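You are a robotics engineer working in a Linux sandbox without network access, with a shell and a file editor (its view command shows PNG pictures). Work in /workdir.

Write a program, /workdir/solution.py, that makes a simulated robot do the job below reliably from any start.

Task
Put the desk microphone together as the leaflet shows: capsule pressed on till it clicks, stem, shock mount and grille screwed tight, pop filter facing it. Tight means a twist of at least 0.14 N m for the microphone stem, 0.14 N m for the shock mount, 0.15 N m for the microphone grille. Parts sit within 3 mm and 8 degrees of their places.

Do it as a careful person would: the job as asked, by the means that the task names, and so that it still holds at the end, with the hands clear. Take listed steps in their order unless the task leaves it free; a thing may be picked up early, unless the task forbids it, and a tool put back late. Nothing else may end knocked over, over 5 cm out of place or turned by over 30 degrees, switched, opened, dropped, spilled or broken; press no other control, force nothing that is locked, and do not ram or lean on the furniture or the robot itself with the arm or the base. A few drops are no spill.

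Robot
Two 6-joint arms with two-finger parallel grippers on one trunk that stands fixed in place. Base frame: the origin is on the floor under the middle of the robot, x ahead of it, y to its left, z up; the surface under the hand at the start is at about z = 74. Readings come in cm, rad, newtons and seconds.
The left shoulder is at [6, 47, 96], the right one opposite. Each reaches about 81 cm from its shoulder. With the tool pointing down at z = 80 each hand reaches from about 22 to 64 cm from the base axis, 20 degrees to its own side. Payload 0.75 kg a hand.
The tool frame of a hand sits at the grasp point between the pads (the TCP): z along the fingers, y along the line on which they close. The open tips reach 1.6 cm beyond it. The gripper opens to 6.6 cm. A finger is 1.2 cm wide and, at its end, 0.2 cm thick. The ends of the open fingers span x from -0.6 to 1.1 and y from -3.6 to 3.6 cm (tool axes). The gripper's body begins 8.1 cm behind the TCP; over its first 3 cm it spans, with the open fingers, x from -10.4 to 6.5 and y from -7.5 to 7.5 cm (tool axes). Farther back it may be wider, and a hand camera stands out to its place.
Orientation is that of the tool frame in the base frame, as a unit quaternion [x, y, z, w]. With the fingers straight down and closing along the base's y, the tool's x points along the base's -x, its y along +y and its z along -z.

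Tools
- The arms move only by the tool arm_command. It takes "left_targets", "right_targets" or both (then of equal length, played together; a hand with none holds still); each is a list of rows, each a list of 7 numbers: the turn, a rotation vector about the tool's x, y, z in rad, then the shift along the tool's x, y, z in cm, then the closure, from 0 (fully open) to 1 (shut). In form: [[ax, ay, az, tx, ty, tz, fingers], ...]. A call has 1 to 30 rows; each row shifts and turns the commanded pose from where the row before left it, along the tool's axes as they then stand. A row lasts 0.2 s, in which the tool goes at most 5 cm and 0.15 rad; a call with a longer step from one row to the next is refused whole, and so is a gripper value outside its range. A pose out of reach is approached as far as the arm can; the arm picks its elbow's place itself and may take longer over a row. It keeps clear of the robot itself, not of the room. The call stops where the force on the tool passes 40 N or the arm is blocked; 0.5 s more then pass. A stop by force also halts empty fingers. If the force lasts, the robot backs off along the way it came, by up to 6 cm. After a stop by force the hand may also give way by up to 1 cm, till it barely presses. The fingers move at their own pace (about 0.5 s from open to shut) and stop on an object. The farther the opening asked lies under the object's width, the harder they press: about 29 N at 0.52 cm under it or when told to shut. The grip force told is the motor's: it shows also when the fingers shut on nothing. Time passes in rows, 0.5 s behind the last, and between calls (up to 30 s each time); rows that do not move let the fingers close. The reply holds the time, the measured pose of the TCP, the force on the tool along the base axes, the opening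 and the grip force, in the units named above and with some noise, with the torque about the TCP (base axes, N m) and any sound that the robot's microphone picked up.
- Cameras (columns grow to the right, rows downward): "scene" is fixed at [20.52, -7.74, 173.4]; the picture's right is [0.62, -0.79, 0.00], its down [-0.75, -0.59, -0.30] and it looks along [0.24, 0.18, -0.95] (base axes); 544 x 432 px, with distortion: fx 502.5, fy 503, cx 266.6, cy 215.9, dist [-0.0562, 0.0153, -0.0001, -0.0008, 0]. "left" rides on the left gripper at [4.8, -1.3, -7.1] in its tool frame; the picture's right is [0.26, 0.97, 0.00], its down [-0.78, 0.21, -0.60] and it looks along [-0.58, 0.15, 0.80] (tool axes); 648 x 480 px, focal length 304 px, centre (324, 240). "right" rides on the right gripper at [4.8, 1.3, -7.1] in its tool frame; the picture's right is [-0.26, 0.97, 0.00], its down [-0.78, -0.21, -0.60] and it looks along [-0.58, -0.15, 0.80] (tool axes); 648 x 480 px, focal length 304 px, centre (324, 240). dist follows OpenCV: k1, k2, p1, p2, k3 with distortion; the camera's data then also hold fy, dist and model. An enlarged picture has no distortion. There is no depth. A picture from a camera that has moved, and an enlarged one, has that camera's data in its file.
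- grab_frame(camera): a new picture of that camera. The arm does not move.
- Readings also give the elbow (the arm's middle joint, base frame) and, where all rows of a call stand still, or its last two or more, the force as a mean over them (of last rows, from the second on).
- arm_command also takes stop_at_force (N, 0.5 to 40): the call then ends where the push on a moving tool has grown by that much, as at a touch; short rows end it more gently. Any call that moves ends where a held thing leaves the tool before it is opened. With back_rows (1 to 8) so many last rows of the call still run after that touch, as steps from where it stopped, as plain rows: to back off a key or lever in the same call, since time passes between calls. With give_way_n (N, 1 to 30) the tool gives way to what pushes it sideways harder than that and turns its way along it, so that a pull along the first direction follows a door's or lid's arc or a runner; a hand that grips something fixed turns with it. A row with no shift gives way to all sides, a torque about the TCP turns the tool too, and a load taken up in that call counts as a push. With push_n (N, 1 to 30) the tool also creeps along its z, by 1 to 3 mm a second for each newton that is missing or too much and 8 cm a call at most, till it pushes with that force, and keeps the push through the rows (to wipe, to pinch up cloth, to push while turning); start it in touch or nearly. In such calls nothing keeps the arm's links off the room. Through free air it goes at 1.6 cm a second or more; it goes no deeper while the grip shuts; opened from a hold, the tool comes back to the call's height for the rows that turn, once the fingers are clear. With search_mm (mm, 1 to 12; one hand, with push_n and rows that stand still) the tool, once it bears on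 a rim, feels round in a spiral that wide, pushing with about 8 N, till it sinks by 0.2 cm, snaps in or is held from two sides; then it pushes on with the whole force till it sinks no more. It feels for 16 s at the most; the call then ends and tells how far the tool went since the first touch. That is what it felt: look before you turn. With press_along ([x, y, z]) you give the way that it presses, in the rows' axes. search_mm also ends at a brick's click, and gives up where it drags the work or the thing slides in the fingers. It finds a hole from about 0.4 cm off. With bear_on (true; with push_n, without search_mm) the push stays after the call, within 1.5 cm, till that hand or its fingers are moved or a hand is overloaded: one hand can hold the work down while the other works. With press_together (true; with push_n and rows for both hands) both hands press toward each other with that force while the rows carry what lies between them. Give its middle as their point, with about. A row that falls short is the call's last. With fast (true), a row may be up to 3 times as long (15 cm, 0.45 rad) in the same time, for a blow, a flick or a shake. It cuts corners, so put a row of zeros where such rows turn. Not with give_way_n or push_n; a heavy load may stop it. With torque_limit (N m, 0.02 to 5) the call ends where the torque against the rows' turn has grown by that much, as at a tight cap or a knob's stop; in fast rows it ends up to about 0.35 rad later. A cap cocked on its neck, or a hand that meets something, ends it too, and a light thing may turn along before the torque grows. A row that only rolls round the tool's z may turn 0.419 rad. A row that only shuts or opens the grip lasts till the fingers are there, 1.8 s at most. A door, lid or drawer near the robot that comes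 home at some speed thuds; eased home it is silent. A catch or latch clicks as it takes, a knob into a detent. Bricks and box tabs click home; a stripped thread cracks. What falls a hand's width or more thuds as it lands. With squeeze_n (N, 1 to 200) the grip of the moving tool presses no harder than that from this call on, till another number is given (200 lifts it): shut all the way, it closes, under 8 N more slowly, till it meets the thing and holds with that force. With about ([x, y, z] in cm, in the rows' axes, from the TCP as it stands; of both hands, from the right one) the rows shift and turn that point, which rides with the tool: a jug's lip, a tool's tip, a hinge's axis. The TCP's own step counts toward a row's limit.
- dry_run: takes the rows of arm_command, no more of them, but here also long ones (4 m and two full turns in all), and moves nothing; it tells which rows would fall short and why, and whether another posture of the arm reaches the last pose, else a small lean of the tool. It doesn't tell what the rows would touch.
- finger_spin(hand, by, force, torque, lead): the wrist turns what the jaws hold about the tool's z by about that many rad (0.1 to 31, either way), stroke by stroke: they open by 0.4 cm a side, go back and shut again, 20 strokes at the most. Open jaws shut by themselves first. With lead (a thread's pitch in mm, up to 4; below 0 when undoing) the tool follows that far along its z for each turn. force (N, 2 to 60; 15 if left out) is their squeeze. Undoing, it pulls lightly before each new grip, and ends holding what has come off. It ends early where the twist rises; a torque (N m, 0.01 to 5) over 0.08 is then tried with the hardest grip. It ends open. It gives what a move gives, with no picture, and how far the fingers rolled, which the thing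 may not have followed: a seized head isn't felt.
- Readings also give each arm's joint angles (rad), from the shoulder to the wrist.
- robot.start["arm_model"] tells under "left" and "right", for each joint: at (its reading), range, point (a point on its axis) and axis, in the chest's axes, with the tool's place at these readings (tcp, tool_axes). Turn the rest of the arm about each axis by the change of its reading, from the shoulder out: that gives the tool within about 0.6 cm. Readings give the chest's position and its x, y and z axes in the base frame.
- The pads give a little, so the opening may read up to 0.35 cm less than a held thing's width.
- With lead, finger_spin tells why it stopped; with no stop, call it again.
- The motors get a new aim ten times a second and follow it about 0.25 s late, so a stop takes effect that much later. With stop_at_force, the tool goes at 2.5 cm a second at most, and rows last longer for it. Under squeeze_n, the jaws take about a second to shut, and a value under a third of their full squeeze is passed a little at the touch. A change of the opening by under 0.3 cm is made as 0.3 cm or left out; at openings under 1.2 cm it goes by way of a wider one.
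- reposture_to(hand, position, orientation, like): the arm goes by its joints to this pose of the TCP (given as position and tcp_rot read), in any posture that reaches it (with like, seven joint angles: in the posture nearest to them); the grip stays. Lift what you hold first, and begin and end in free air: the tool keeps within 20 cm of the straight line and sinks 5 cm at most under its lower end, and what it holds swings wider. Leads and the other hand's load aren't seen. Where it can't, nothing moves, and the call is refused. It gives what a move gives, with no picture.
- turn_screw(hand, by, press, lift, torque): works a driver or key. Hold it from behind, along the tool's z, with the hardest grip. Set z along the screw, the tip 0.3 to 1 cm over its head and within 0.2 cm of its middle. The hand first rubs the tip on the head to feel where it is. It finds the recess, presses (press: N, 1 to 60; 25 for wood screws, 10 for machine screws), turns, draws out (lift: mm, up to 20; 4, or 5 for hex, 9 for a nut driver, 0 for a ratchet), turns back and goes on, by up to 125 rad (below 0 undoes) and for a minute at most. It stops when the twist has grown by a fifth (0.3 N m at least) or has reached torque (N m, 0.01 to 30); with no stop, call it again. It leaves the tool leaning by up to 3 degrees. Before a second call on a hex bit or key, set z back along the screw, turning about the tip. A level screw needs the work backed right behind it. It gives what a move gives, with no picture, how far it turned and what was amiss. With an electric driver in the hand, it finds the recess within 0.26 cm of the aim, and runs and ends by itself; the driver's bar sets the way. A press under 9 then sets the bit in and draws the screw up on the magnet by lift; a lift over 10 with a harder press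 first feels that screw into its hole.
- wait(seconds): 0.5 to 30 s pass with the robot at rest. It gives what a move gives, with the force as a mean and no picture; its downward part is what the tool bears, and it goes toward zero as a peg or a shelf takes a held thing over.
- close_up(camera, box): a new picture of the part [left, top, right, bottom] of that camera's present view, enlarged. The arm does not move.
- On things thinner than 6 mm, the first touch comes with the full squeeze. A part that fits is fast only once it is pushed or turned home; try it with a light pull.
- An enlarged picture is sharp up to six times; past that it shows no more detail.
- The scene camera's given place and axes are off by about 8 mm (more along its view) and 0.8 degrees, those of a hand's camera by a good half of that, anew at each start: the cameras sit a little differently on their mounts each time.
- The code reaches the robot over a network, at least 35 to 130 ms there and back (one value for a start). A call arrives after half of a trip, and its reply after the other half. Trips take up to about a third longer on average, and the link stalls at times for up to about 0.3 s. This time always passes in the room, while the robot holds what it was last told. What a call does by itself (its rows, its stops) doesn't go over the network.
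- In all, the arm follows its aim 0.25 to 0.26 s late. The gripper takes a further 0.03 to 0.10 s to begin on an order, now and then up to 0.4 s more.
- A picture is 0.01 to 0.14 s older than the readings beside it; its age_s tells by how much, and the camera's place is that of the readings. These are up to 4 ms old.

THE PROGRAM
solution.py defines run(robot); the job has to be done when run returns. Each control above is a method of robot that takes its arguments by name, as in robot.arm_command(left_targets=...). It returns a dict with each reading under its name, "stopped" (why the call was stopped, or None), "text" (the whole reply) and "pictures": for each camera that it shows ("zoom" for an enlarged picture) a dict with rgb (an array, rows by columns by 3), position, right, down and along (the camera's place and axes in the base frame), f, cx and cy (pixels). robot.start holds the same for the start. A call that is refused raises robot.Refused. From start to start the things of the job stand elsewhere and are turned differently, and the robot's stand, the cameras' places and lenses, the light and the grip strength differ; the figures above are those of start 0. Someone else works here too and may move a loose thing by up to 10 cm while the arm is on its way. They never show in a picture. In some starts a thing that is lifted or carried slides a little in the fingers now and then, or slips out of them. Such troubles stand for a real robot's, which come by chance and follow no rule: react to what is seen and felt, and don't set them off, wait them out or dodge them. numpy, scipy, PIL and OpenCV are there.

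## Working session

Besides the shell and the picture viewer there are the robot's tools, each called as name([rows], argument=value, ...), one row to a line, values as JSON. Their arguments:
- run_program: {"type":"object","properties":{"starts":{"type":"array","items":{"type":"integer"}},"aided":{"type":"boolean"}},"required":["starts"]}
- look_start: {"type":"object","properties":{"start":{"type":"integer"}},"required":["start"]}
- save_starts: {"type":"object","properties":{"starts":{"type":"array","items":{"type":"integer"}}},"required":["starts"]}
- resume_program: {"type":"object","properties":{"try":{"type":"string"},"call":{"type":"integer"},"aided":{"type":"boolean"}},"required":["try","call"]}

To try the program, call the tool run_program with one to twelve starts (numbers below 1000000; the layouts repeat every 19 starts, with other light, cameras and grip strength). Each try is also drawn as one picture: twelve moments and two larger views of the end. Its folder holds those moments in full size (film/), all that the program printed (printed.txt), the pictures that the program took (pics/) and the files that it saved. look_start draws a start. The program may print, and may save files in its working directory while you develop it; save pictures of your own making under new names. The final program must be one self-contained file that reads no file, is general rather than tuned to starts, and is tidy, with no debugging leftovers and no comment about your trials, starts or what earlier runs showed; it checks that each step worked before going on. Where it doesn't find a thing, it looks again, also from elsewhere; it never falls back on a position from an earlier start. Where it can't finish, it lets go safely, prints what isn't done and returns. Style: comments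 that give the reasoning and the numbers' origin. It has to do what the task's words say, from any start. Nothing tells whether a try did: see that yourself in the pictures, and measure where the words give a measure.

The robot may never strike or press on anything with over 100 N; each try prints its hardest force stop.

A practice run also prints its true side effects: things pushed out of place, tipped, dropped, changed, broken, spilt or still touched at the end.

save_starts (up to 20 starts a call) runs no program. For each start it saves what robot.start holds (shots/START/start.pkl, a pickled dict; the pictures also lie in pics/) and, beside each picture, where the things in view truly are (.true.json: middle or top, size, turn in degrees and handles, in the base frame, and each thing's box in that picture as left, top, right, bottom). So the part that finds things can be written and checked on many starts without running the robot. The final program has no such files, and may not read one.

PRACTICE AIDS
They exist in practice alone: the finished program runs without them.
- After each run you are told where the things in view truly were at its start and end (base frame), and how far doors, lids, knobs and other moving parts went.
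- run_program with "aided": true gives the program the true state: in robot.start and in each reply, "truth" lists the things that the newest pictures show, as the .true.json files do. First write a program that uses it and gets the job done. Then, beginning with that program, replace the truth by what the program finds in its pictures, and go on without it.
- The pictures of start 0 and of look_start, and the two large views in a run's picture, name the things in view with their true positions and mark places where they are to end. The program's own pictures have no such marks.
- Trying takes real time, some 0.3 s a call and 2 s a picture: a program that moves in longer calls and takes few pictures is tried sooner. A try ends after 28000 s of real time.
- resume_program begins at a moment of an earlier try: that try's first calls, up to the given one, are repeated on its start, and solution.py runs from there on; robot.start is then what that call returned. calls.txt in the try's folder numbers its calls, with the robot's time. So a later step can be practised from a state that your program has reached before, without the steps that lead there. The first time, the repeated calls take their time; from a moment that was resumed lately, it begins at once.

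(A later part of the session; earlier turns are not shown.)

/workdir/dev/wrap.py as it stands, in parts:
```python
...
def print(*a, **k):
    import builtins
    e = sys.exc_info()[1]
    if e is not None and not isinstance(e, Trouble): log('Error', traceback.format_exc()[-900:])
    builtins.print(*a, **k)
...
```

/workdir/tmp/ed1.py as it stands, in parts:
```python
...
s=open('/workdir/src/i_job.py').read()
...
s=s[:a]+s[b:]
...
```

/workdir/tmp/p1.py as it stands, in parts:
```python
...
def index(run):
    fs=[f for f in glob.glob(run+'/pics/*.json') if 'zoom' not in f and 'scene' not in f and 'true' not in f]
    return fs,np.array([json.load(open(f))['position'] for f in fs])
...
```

View /workdir/tmp/t88.png

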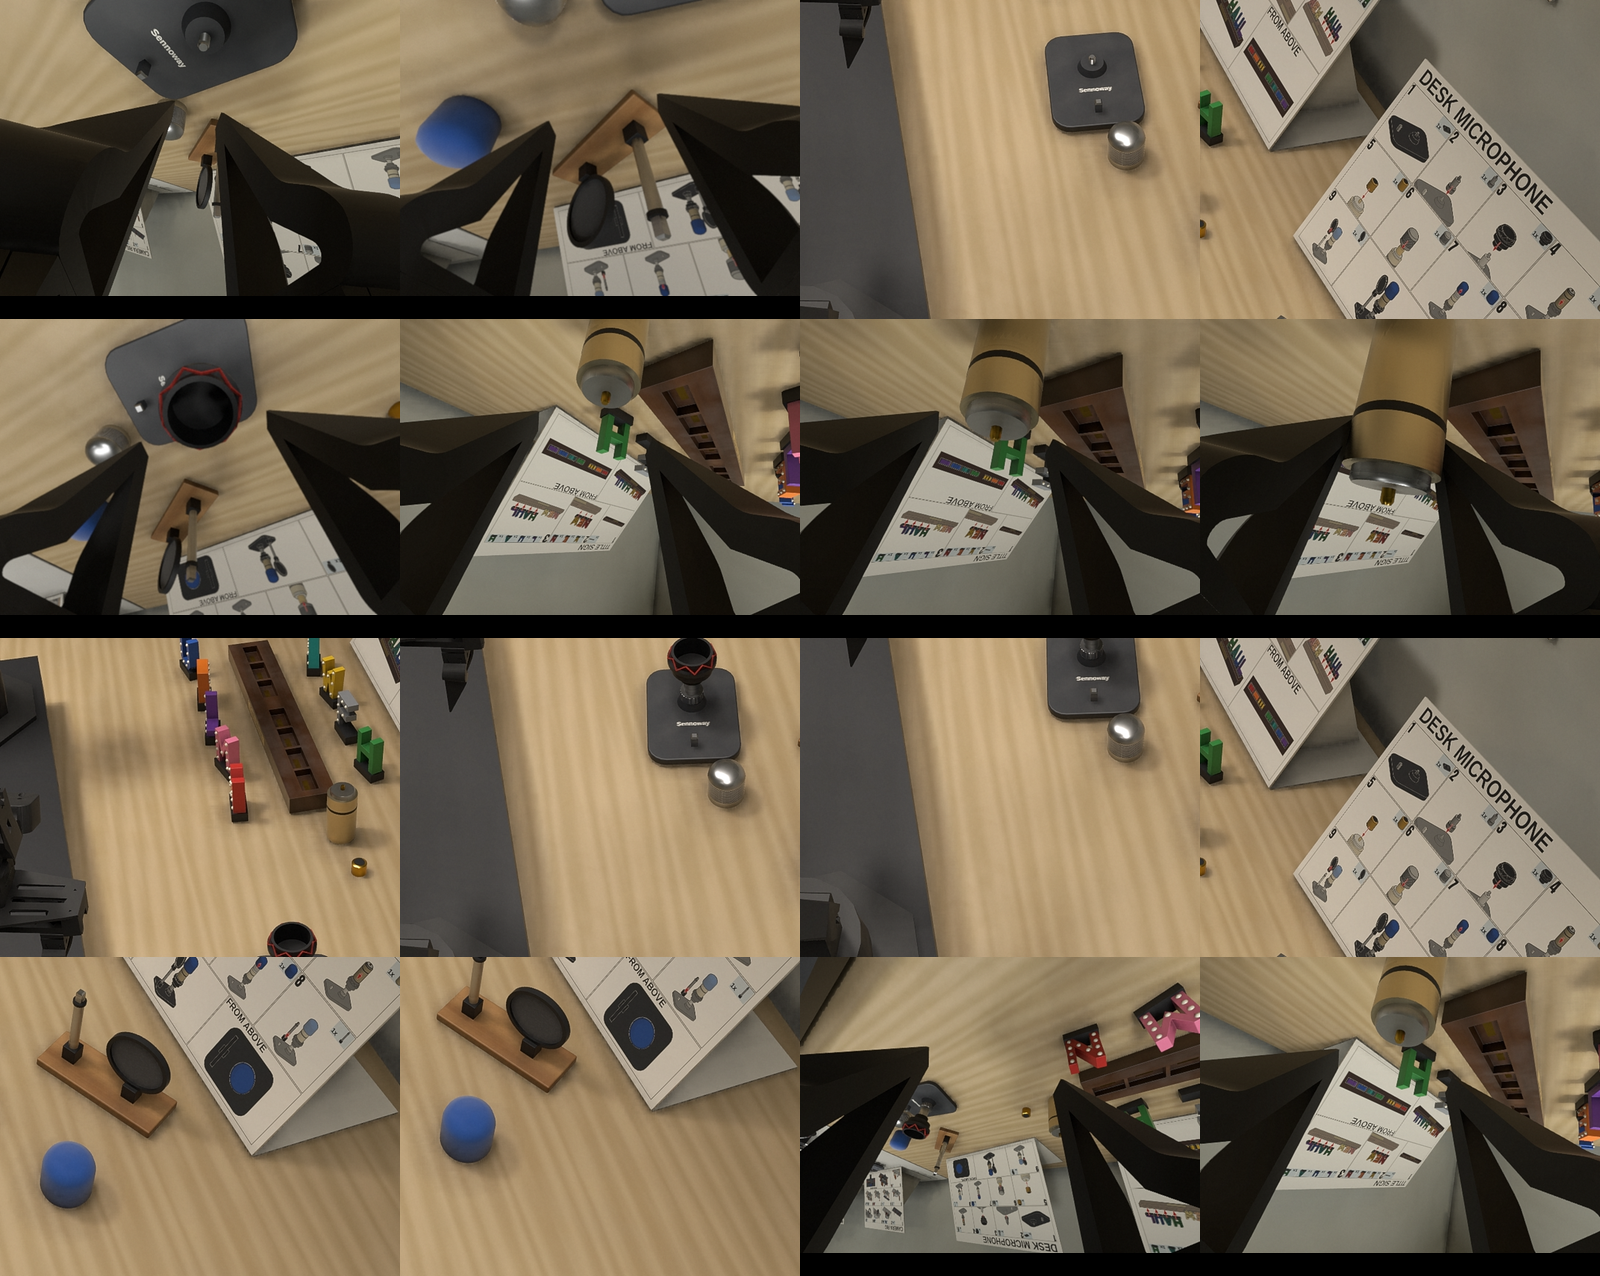

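View /workdir/tmp/t89.png

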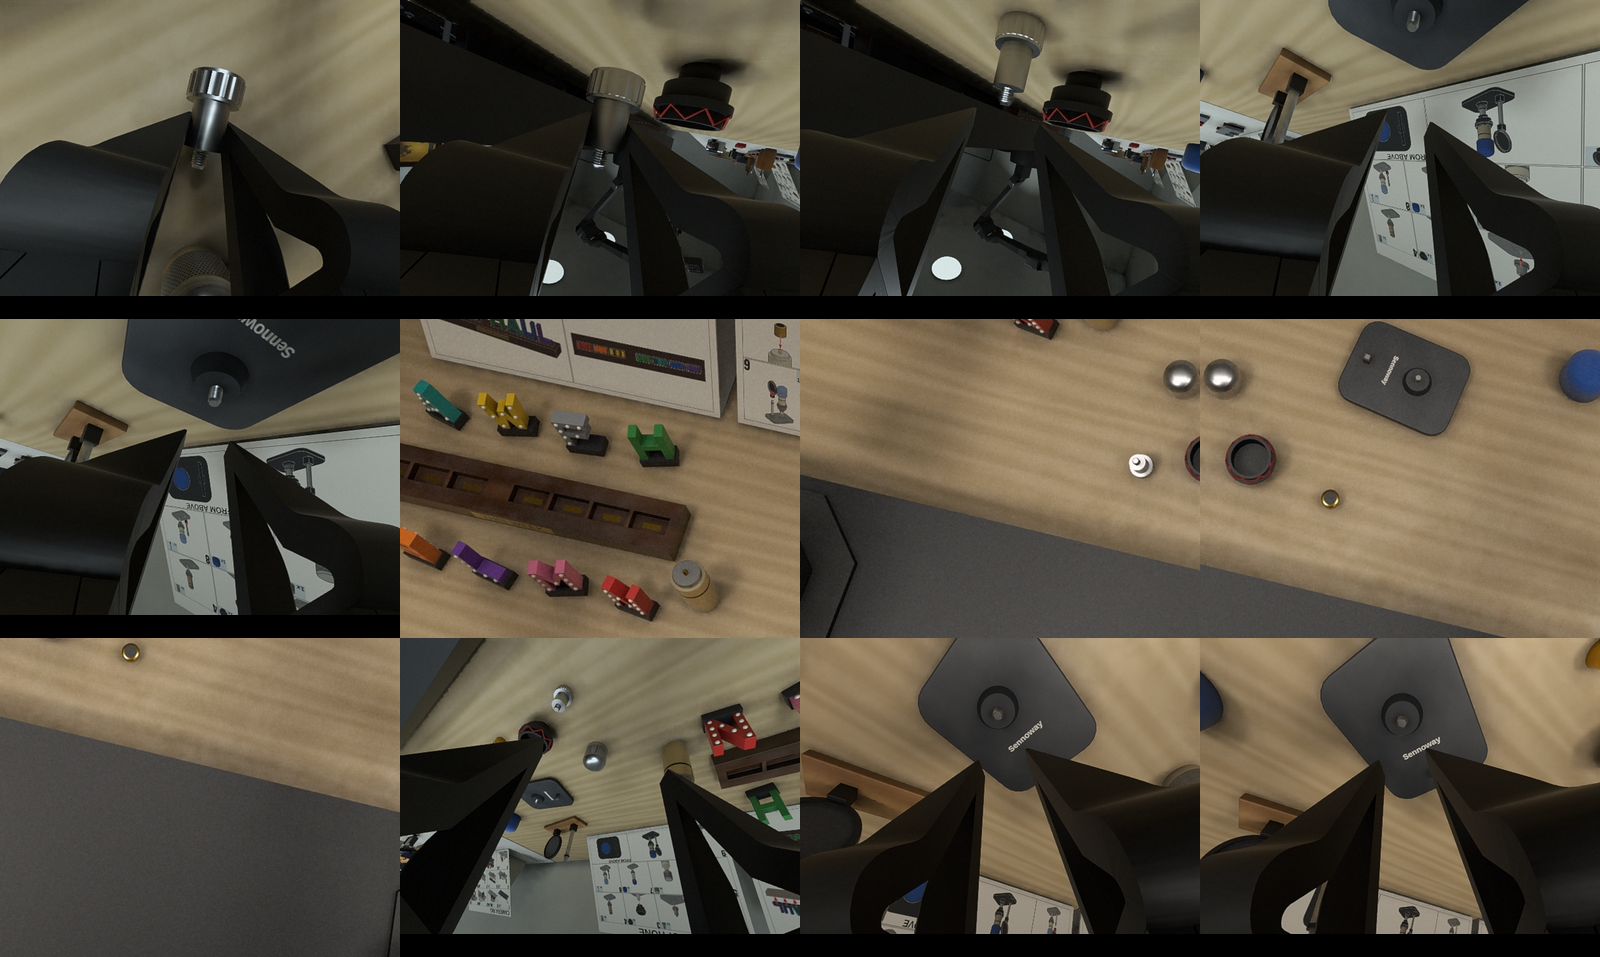

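```bash
cd /workdir && python3 - <<'E'
import os
for run,pic in (("080_start88","703_left"),("080_start89","275_left")):
    pics=sorted((f[:-4] for f in os.listdir(f"runs/{run}/pics") if f.endswith("png") and not f.startswith("000")),key=lambda s:int(s.split("_")[0]))
    calls=[l.split() for l in open(f"runs/{run}/calls.txt")]
    pc=[c for c in calls if c[3] in("grab_frame","close_up")]
    k=pics.index(pic); n=int(pc[k][0]); print(run,len(pics),len(pc),n)
    for c in calls[n-3:n+22]: print("  ",*c)
E
cat > solution.py <<'E'
def run(robot):
    print(robot.start["text"])
E
```

```text
080_start88 169 169 652
   650 996.3 s arm_command
   651 997.1 s arm_command
   652 997.2 s grab_frame
   653 1001.1 s arm_command
   654 1001.9 s arm_command
   655 1002.9 s arm_command
   656 1003.7 s arm_command
   657 1004.7 s arm_command
   658 1005.5 s arm_command
   659 1012.2 s arm_command
   660 1013.0 s arm_command
   661 1014.1 s arm_command
   662 1015.0 s arm_command
   663 1015.1 s close_up
   664 1015.2 s close_up
   665 1015.3 s close_up
   666 1015.4 s close_up
   667 1015.5 s close_up
   668 1015.6 s close_up
   669 1020.2 s arm_command
   670 1020.3 s grab_frame
   671 1023.0 s arm_command
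   672 1023.1 s grab_frame
   673 1025.9 s arm_command
   674 1026.0 s grab_frame
080_start89 160 160 241
   239 404.3 s arm_command
   240 405.1 s arm_command
   241 405.1 s grab_frame
   242 406.7 s arm_command
   243 407.5 s arm_command
   244 408.3 s arm_command
   245 409.0 s arm_command
   246 409.8 s arm_command
   247 410.6 s arm_command
   248 411.6 s arm_command
   249 418.2 s arm_command
   250 419.6 s arm_command
   251 423.4 s arm_command
   252 424.4 s arm_command
   253 425.4 s arm_command
   254 426.1 s arm_command
   255 426.9 s arm_command
   256 427.7 s arm_command
   257 434.4 s arm_command
   258 439.5 s arm_command
   259 440.5 s arm_command
   260 441.3 s arm_command
   261 441.4 s close_up
   262 441.5 s close_up
   263 441.6 s close_up
```

resume_program(try="080_start89", call=251)

```text
start 89: the program ran to its end; ended at 424 s after 0 calls; force stops 0; side effects: none; picture: runs/082_start89/film.png
truly, at the start (base frame, cm): microphone base middle [59.6, 8.0, 75.6], turned -156.0 degrees; microphone body middle [45.6, 23.5, 78.6], turned -24.0 degrees; foam windshield middle [44.1, -12.1, 76.8], turned 78.0 degrees; pop filter post middle [60.5, -12.6, 81.0], turned -84.0 degrees; pop filter middle [61.4, -21.1, 80.2], turned -84.0 degrees; microphone stem middle [57.4, 20.8, 75.2], turned -91.0 degrees; shock mount middle [30.5, 4.9, 76.2], turned 18.0 degrees; microphone capsule middle [41.4, 3.4, 74.9], turned 114.0 degrees; microphone grille middle [39.3, 10.9, 76.2], turned -112.0 degrees; red sign letter middle [42.5, 31.0, 77.6], turned -98.0 degrees; pink sign letter middle [43.0, 40.5, 77.6], turned -75.0 degrees; green sign letter middle [63.5, 35.0, 77.6], turned 105.0 degrees
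truly, at the end (base frame, cm): microphone base middle [44.8, -10.3, 75.6], turned 169.0 degrees; microphone body middle [45.6, 23.5, 78.6], turned -24.0 degrees; foam windshield middle [49.6, -31.5, 76.8], turned 64.0 degrees; pop filter post middle [60.5, -12.6, 81.0], turned -84.0 degrees; pop filter middle [61.4, -21.1, 80.2], turned -84.0 degrees; microphone stem middle [28.0, 12.9, 76.3], turned 29.0 degrees; shock mount middle [30.5, 4.9, 76.2], turned 18.0 degrees; microphone capsule middle [28.4, -5.0, 74.9], turned 95.0 degrees; microphone grille middle [39.3, 10.9, 76.2], turned -112.0 degrees; peg board middle [61.0, -17.6, 75.2], turned -84.0 degrees; wooden grip middle [48.0, -61.0, 77.7], turned -90.0 degrees
time: 423.4
left_position: [38.88, -15.58, 77.58]
left_tcp_rot: [0.42, 0.85, -0.123, 0.293]
left_force: [-1.5, 3.6, -0.4]
left_wrist_torque: [-0.07, -0.02, 0.0]
left_finger_gap: 0.0
left_gripper_force: 26.5
left_joint angles: [1.134, 1.197, 0.0, 0.641, -0.264, 0.693, 0.367]
left_elbow: [18.71, 19.67, 101.4]
right_position: [27.27, -46.68, 103.92]
right_tcp_rot: [0.003, 1.0, 0.009, -0.003]
right_force: [0.5, -0.3, 0.6]
right_wrist_torque: [0.02, -0.02, 0.0]
right_finger_gap: 6.6
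right_gripper_force: 0.1
right_joint angles: [-0.002, -0.48, 0.0, 2.098, 0.017, 1.531, 0.003]
right_elbow: [-2.59, -47.0, 125.39]
left joints allow a turn about the tool's z of: [3.316, -2.618]
chest position: [-0.02, 0.01, 96.0]
chest axes: [[1.0, 0.0, 0.0], [0.0, 1.0, 0.0], [0.0, 0.0, 1.0]]
stopped in row 14 (left hand): the held thing left the tool; the commanded pose is now the measured one
```

resume_program(try="080_start88", call=653)

```text
start 88: the program ran to its end; ended at 1001 s after 0 calls; force stops 0; side effects: none; picture: runs/083_start88/film.png
truly, at the start (base frame, cm): microphone base middle [52.4, -1.7, 75.6], turned -13.0 degrees; microphone body middle [54.3, 17.0, 78.6], turned 165.0 degrees; foam windshield middle [36.6, -7.3, 76.8], turned 99.0 degrees; pop filter post middle [56.2, -19.1, 81.0], turned -56.0 degrees; pop filter middle [60.9, -26.2, 80.2], turned -56.0 degrees; microphone stem middle [39.8, 6.1, 75.2], turned -153.0 degrees; shock mount middle [33.0, 15.3, 76.2], turned 11.0 degrees; microphone capsule middle [55.7, 9.5, 74.9], turned 122.0 degrees; microphone grille middle [47.5, -21.4, 76.2], turned 141.0 degrees; red sign letter middle [42.5, 26.0, 77.6], turned -98.0 degrees; peg board middle [59.0, -23.3, 75.2], turned -56.0 degrees
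truly, at the end (base frame, cm): microphone base middle [41.1, -11.1, 75.6], turned -12.0 degrees; microphone body middle [55.4, 17.3, 78.6], turned 159.0 degrees; foam windshield middle [49.9, -35.0, 76.8], turned 64.0 degrees; pop filter post middle [56.2, -19.1, 81.0], turned -56.0 degrees; pop filter middle [60.9, -26.2, 80.2], turned -56.0 degrees; microphone stem middle [41.4, -9.5, 78.5], turned 150.0 degrees; shock mount middle [41.4, -9.5, 82.1], turned -98.0 degrees; microphone capsule middle [55.7, 9.5, 74.9], turned 122.0 degrees; microphone grille middle [42.0, -22.7, 76.2], turned 150.0 degrees; red sign letter middle [42.5, 26.0, 77.6], turned -98.0 degrees; green sign letter middle [63.5, 30.0, 77.6], turned 105.0 degrees; pink sign letter middle [43.0, 35.5, 77.6], turned -75.0 degrees; grey sign letter middle [63.0, 40.0, 77.6], turned -85.0 degrees; sign rail middle [53.0, 45.0, 75.5], turned -90.0 degrees; purple sign letter middle [42.5, 45.0, 77.6], turned -102.0 degrees; yellow sign letter middle [63.5, 50.0, 77.6], turned -78.0 degrees
time: 1001.1
left_position: [54.61, 16.4, 93.65]
left_tcp_rot: [-0.304, 0.884, 0.106, 0.338]
left_force: [1.0, 0.3, -0.6]
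left_wrist_torque: [-0.03, -0.04, -0.04]
left_finger_gap: 0.0
left_gripper_force: 23.3
left_joint angles: [0.791, 0.737, 0.0, 1.019, -0.738, 1.337, 1.614]
left_elbow: [23.3, 29.5, 114.22]
right_position: [11.91, -26.17, 103.74]
right_tcp_rot: [-0.623, 0.782, -0.008, 0.001]
right_force: [-0.1, 0.2, -0.1]
right_wrist_torque: [0.03, 0.0, -0.01]
right_finger_gap: 6.6
right_gripper_force: 0.0
right_joint angles: [1.309, -0.466, 0.0, 2.096, -0.014, 1.518, -0.038]
right_elbow: [3.88, -54.89, 125.5]
left joints allow a turn about the tool's z of: [4.538, -1.396]
chest position: [0.02, -0.0, 96.02]
chest axes: [[1.0, 0.0, 0.0], [0.0, 1.0, 0.0], [0.0, 0.0, 1.0]]
stopped in row 7 (left hand): the held thing left the tool; the commanded pose is now the measured one
```

```bash
cd /workdir && cp tmp/solution_final_081.py solution.py && cmp solution.py runs/081_start96/solution.py && echo "restored, identical to the file that was run" && python3 -c "import solution" && grep -n "def " solution.py | sed -n '/def rolls/,$p' | head -40 && awk '/def tighten/,/def check_seat/' solution.py | head -150
```

```text
restored, identical to the file that was run
1724:def rolls(angle, step):
1733:    def __init__(self, robot):
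1738:    def inspect(self, picture, name):
1763:    def tap(self, arm, goal, spot, rim, deepest):
1775:    def feel(self, arm, name, goal):
1794:    def aim(self, arm, spin):
1799:    def outlook(self, arm, T):
1817:    def line_up(self, arm, spin):
1831:    def insert(self, name, way):
1855:    def confirm(self, arm, name):
1862:    def straighten(self, name):
1869:        def tool(pose):  # round the foam's middle, with a finger on the side that it leans to
1884:    def come_over(self, name, tool):
1891:    def steady_body(self):
1907:    def twist(self, arm):
1911:    def stroke(self, arm):
1927:    def unscrew(self, arm, name):
1940:    def screw(self, name):
1944:        def tool(pose):  # from above, heights are seen best on the whole microphone
1976:    def press(self, name, forces):
1980:        def tool(pose):  # the middle of the fingertips, on the axis of the seat and as high as the part's top
1999:    def fasten(self, name):
2021:    def calibrate(self):
2053:    def search(self, names, pictures):
2065:    def unpack_rack(self):
2070:    def require(self, names):
2077:    def explore(self):
2097:    def is_there(self, picture, name):
2107:    def check_seat(self, name):
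2123:    def survey(self):
2148:    def prepare(self, name):
2159:    def work(self):
2182:    def unload(self, arm):
2195:    def recover(self):
2206:    def persist(self):
2224:def run(robot):
```

```bash
cd /workdir && sed -n 1905,2016p solution.py
```

```text
        self.close_at(arm, T, "body", GRIPS["body"][1])

    def twist(self, arm):
        """The torque against tightening (N m)."""
        return -np.dot(arm.read("wrist_torque"), arm.pose[:3, 2])

    def stroke(self, arm):
        """Roll on to the stroke's end; tells whether the thread has come tight on the way.

        A free thread takes up to 0.1 N m and the reading errs by 0.05, so tight is 0.35 N m, which leaves
        well over the 0.15 asked. Or it is 0.25 N m kept up for 0.3 rad: then the base turns, or the pads slip.
        """
        while arm.q[5] < STROKE - 0.1:
            if arm.send(rolls(min(STROKE - arm.q[5], 2.8), 0.1), torque_limit=0.18, about=TWIST_AXIS.tolist()):
                twists = []
                while len(twists) < 10 or (len(twists) < 30 and max(twists[-3:]) > 0.17):
                    arm.send(rolls(0.02, 0.1))
                    twists.append(self.twist(arm))
                    if np.mean(twists[-2:]) > 0.35 or sum(twist > 0.25 for twist in twists) >= 15:
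                        return True
        return False

    def unscrew(self, arm, name):
        """Undo all that was turned and a little more, so that the part drops into the start of its thread."""
        left = self.turned.pop(name) + 0.5
        while True:
            angle = min(left, arm.q[5] + STROKE + 0.5)
            arm.send(rolls(-angle, 0.1), about=TWIST_AXIS.tolist())
            left -= angle
            if left <= 0:
                return
            arm.fingers(OPEN)
            arm.send(rolls(STROKE - arm.q[5], 0.4), about=TWIST_AXIS.tolist())
            arm.fingers(0)

    def screw(self, name):
        """Turn the part home in strokes of 0.7 turns; the threads take three to five turns."""
        arm, width = self.right, TWISTS[name][1]

        def tool(pose):  # from above, heights are seen best on the whole microphone
            return twisting_pose(arm, name, placed(pose, np.r_[pose[:2, 3], seat(name, self.poses)[2, 3]]), -STROKE)

        if name == "grille":
            self.steady_body()
        else:
            self.use(arm)
        arm.fingers(OPEN)
        self.come_over(name, tool)
        for _ in range(12):
            arm.glide(shift(2.2 * UP) @ tool(self.poses[name]))
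            self.inspect(self.look(arm), name)  # each stroke may shove the base a little
            self.close_at(arm, tool(self.poses[name]), name, width)
            arm.lower(arm.pose, 0.6)  # a light push, or the hand may creep up and lift the part off its thread
            tight = self.stroke(arm)
            self.turned[name] += arm.q[5] + STROKE
            if tight and self.turned[name] < 1.5 * 2 * np.pi:  # so early, the thread is crossed: begin anew
                self.unscrew(arm, name)
                tight = False
            if tight:
                break
            arm.ease()
            arm.fingers(OPEN)
            arm.glide(shift(2.2 * UP) @ arm.pose, 1.2)  # clear of the part, which a rubbing finger would undo
            arm.send(rolls(-STROKE - arm.q[5], 0.4))
        self.let_go(arm, OPEN, 5)
        if name == "grille":
            self.let_go(self.left, OPEN, 7)
        self.sight(self.look(arm), 40)  # the base turns along once the thread is tight
        if not tight:
            raise Trouble(f"the {name} doesn't come tight")

    def press(self, name, forces):
        """Press the part down with the shut fingertips, harder and harder until it clicks."""
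        arm = self.right

        def tool(pose):  # the middle of the fingertips, on the axis of the seat and as high as the part's top
            top = seat(name, self.poses)[:3, 3] * [1, 1, 0] + UP * (pose[2, 3] + HEIGHT[name])
            return placed(hand_pose(arm.heading(top)), top) @ shift(-TIPS)

        self.use(arm)
        arm.fingers(OPEN)
        self.come_over(name, tool)
        arm.fingers(0)
        arm.glide(shift(1.2 * UP) @ tool(self.poses[name]))
        goal = tool(seat(name, self.poses))
        arm.lower(goal, 0.8)
        for force in forces:
            if not arm.clicked:
                arm.send([np.zeros(6)] * 5, push_n=force)
        arm.forget_slack()
        arm.glide(shift(3 * UP) @ arm.pose)
        arm.fingers(OPEN)
        self.inspect(self.look(arm), name)

    def fasten(self, name):
        """The body, the post and the filter just rest on their seats."""
        if name in TWISTS:
            self.screw(name)
        elif name == "capsule":
            self.press(name, (10, 16, 20, 24, 27, 30, 30))  # it takes 20 to 24 N
            if not any(arm.clicked for arm in self.arms):
                raise Trouble("the capsule doesn't click")
        elif name == "foam" and (self.poses[name] - seat(name, self.poses))[2, 3] > 0.15:  # mostly it slides home
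            self.press(name, (6,))
            if (self.poses[name] - seat(name, self.poses))[2, 3] > 0.35:
                raise Trouble("the foam is not all the way down")
        self.fast.append(name)


# ---------------------------------------------------------------- the job

class Job(Fitter):
```

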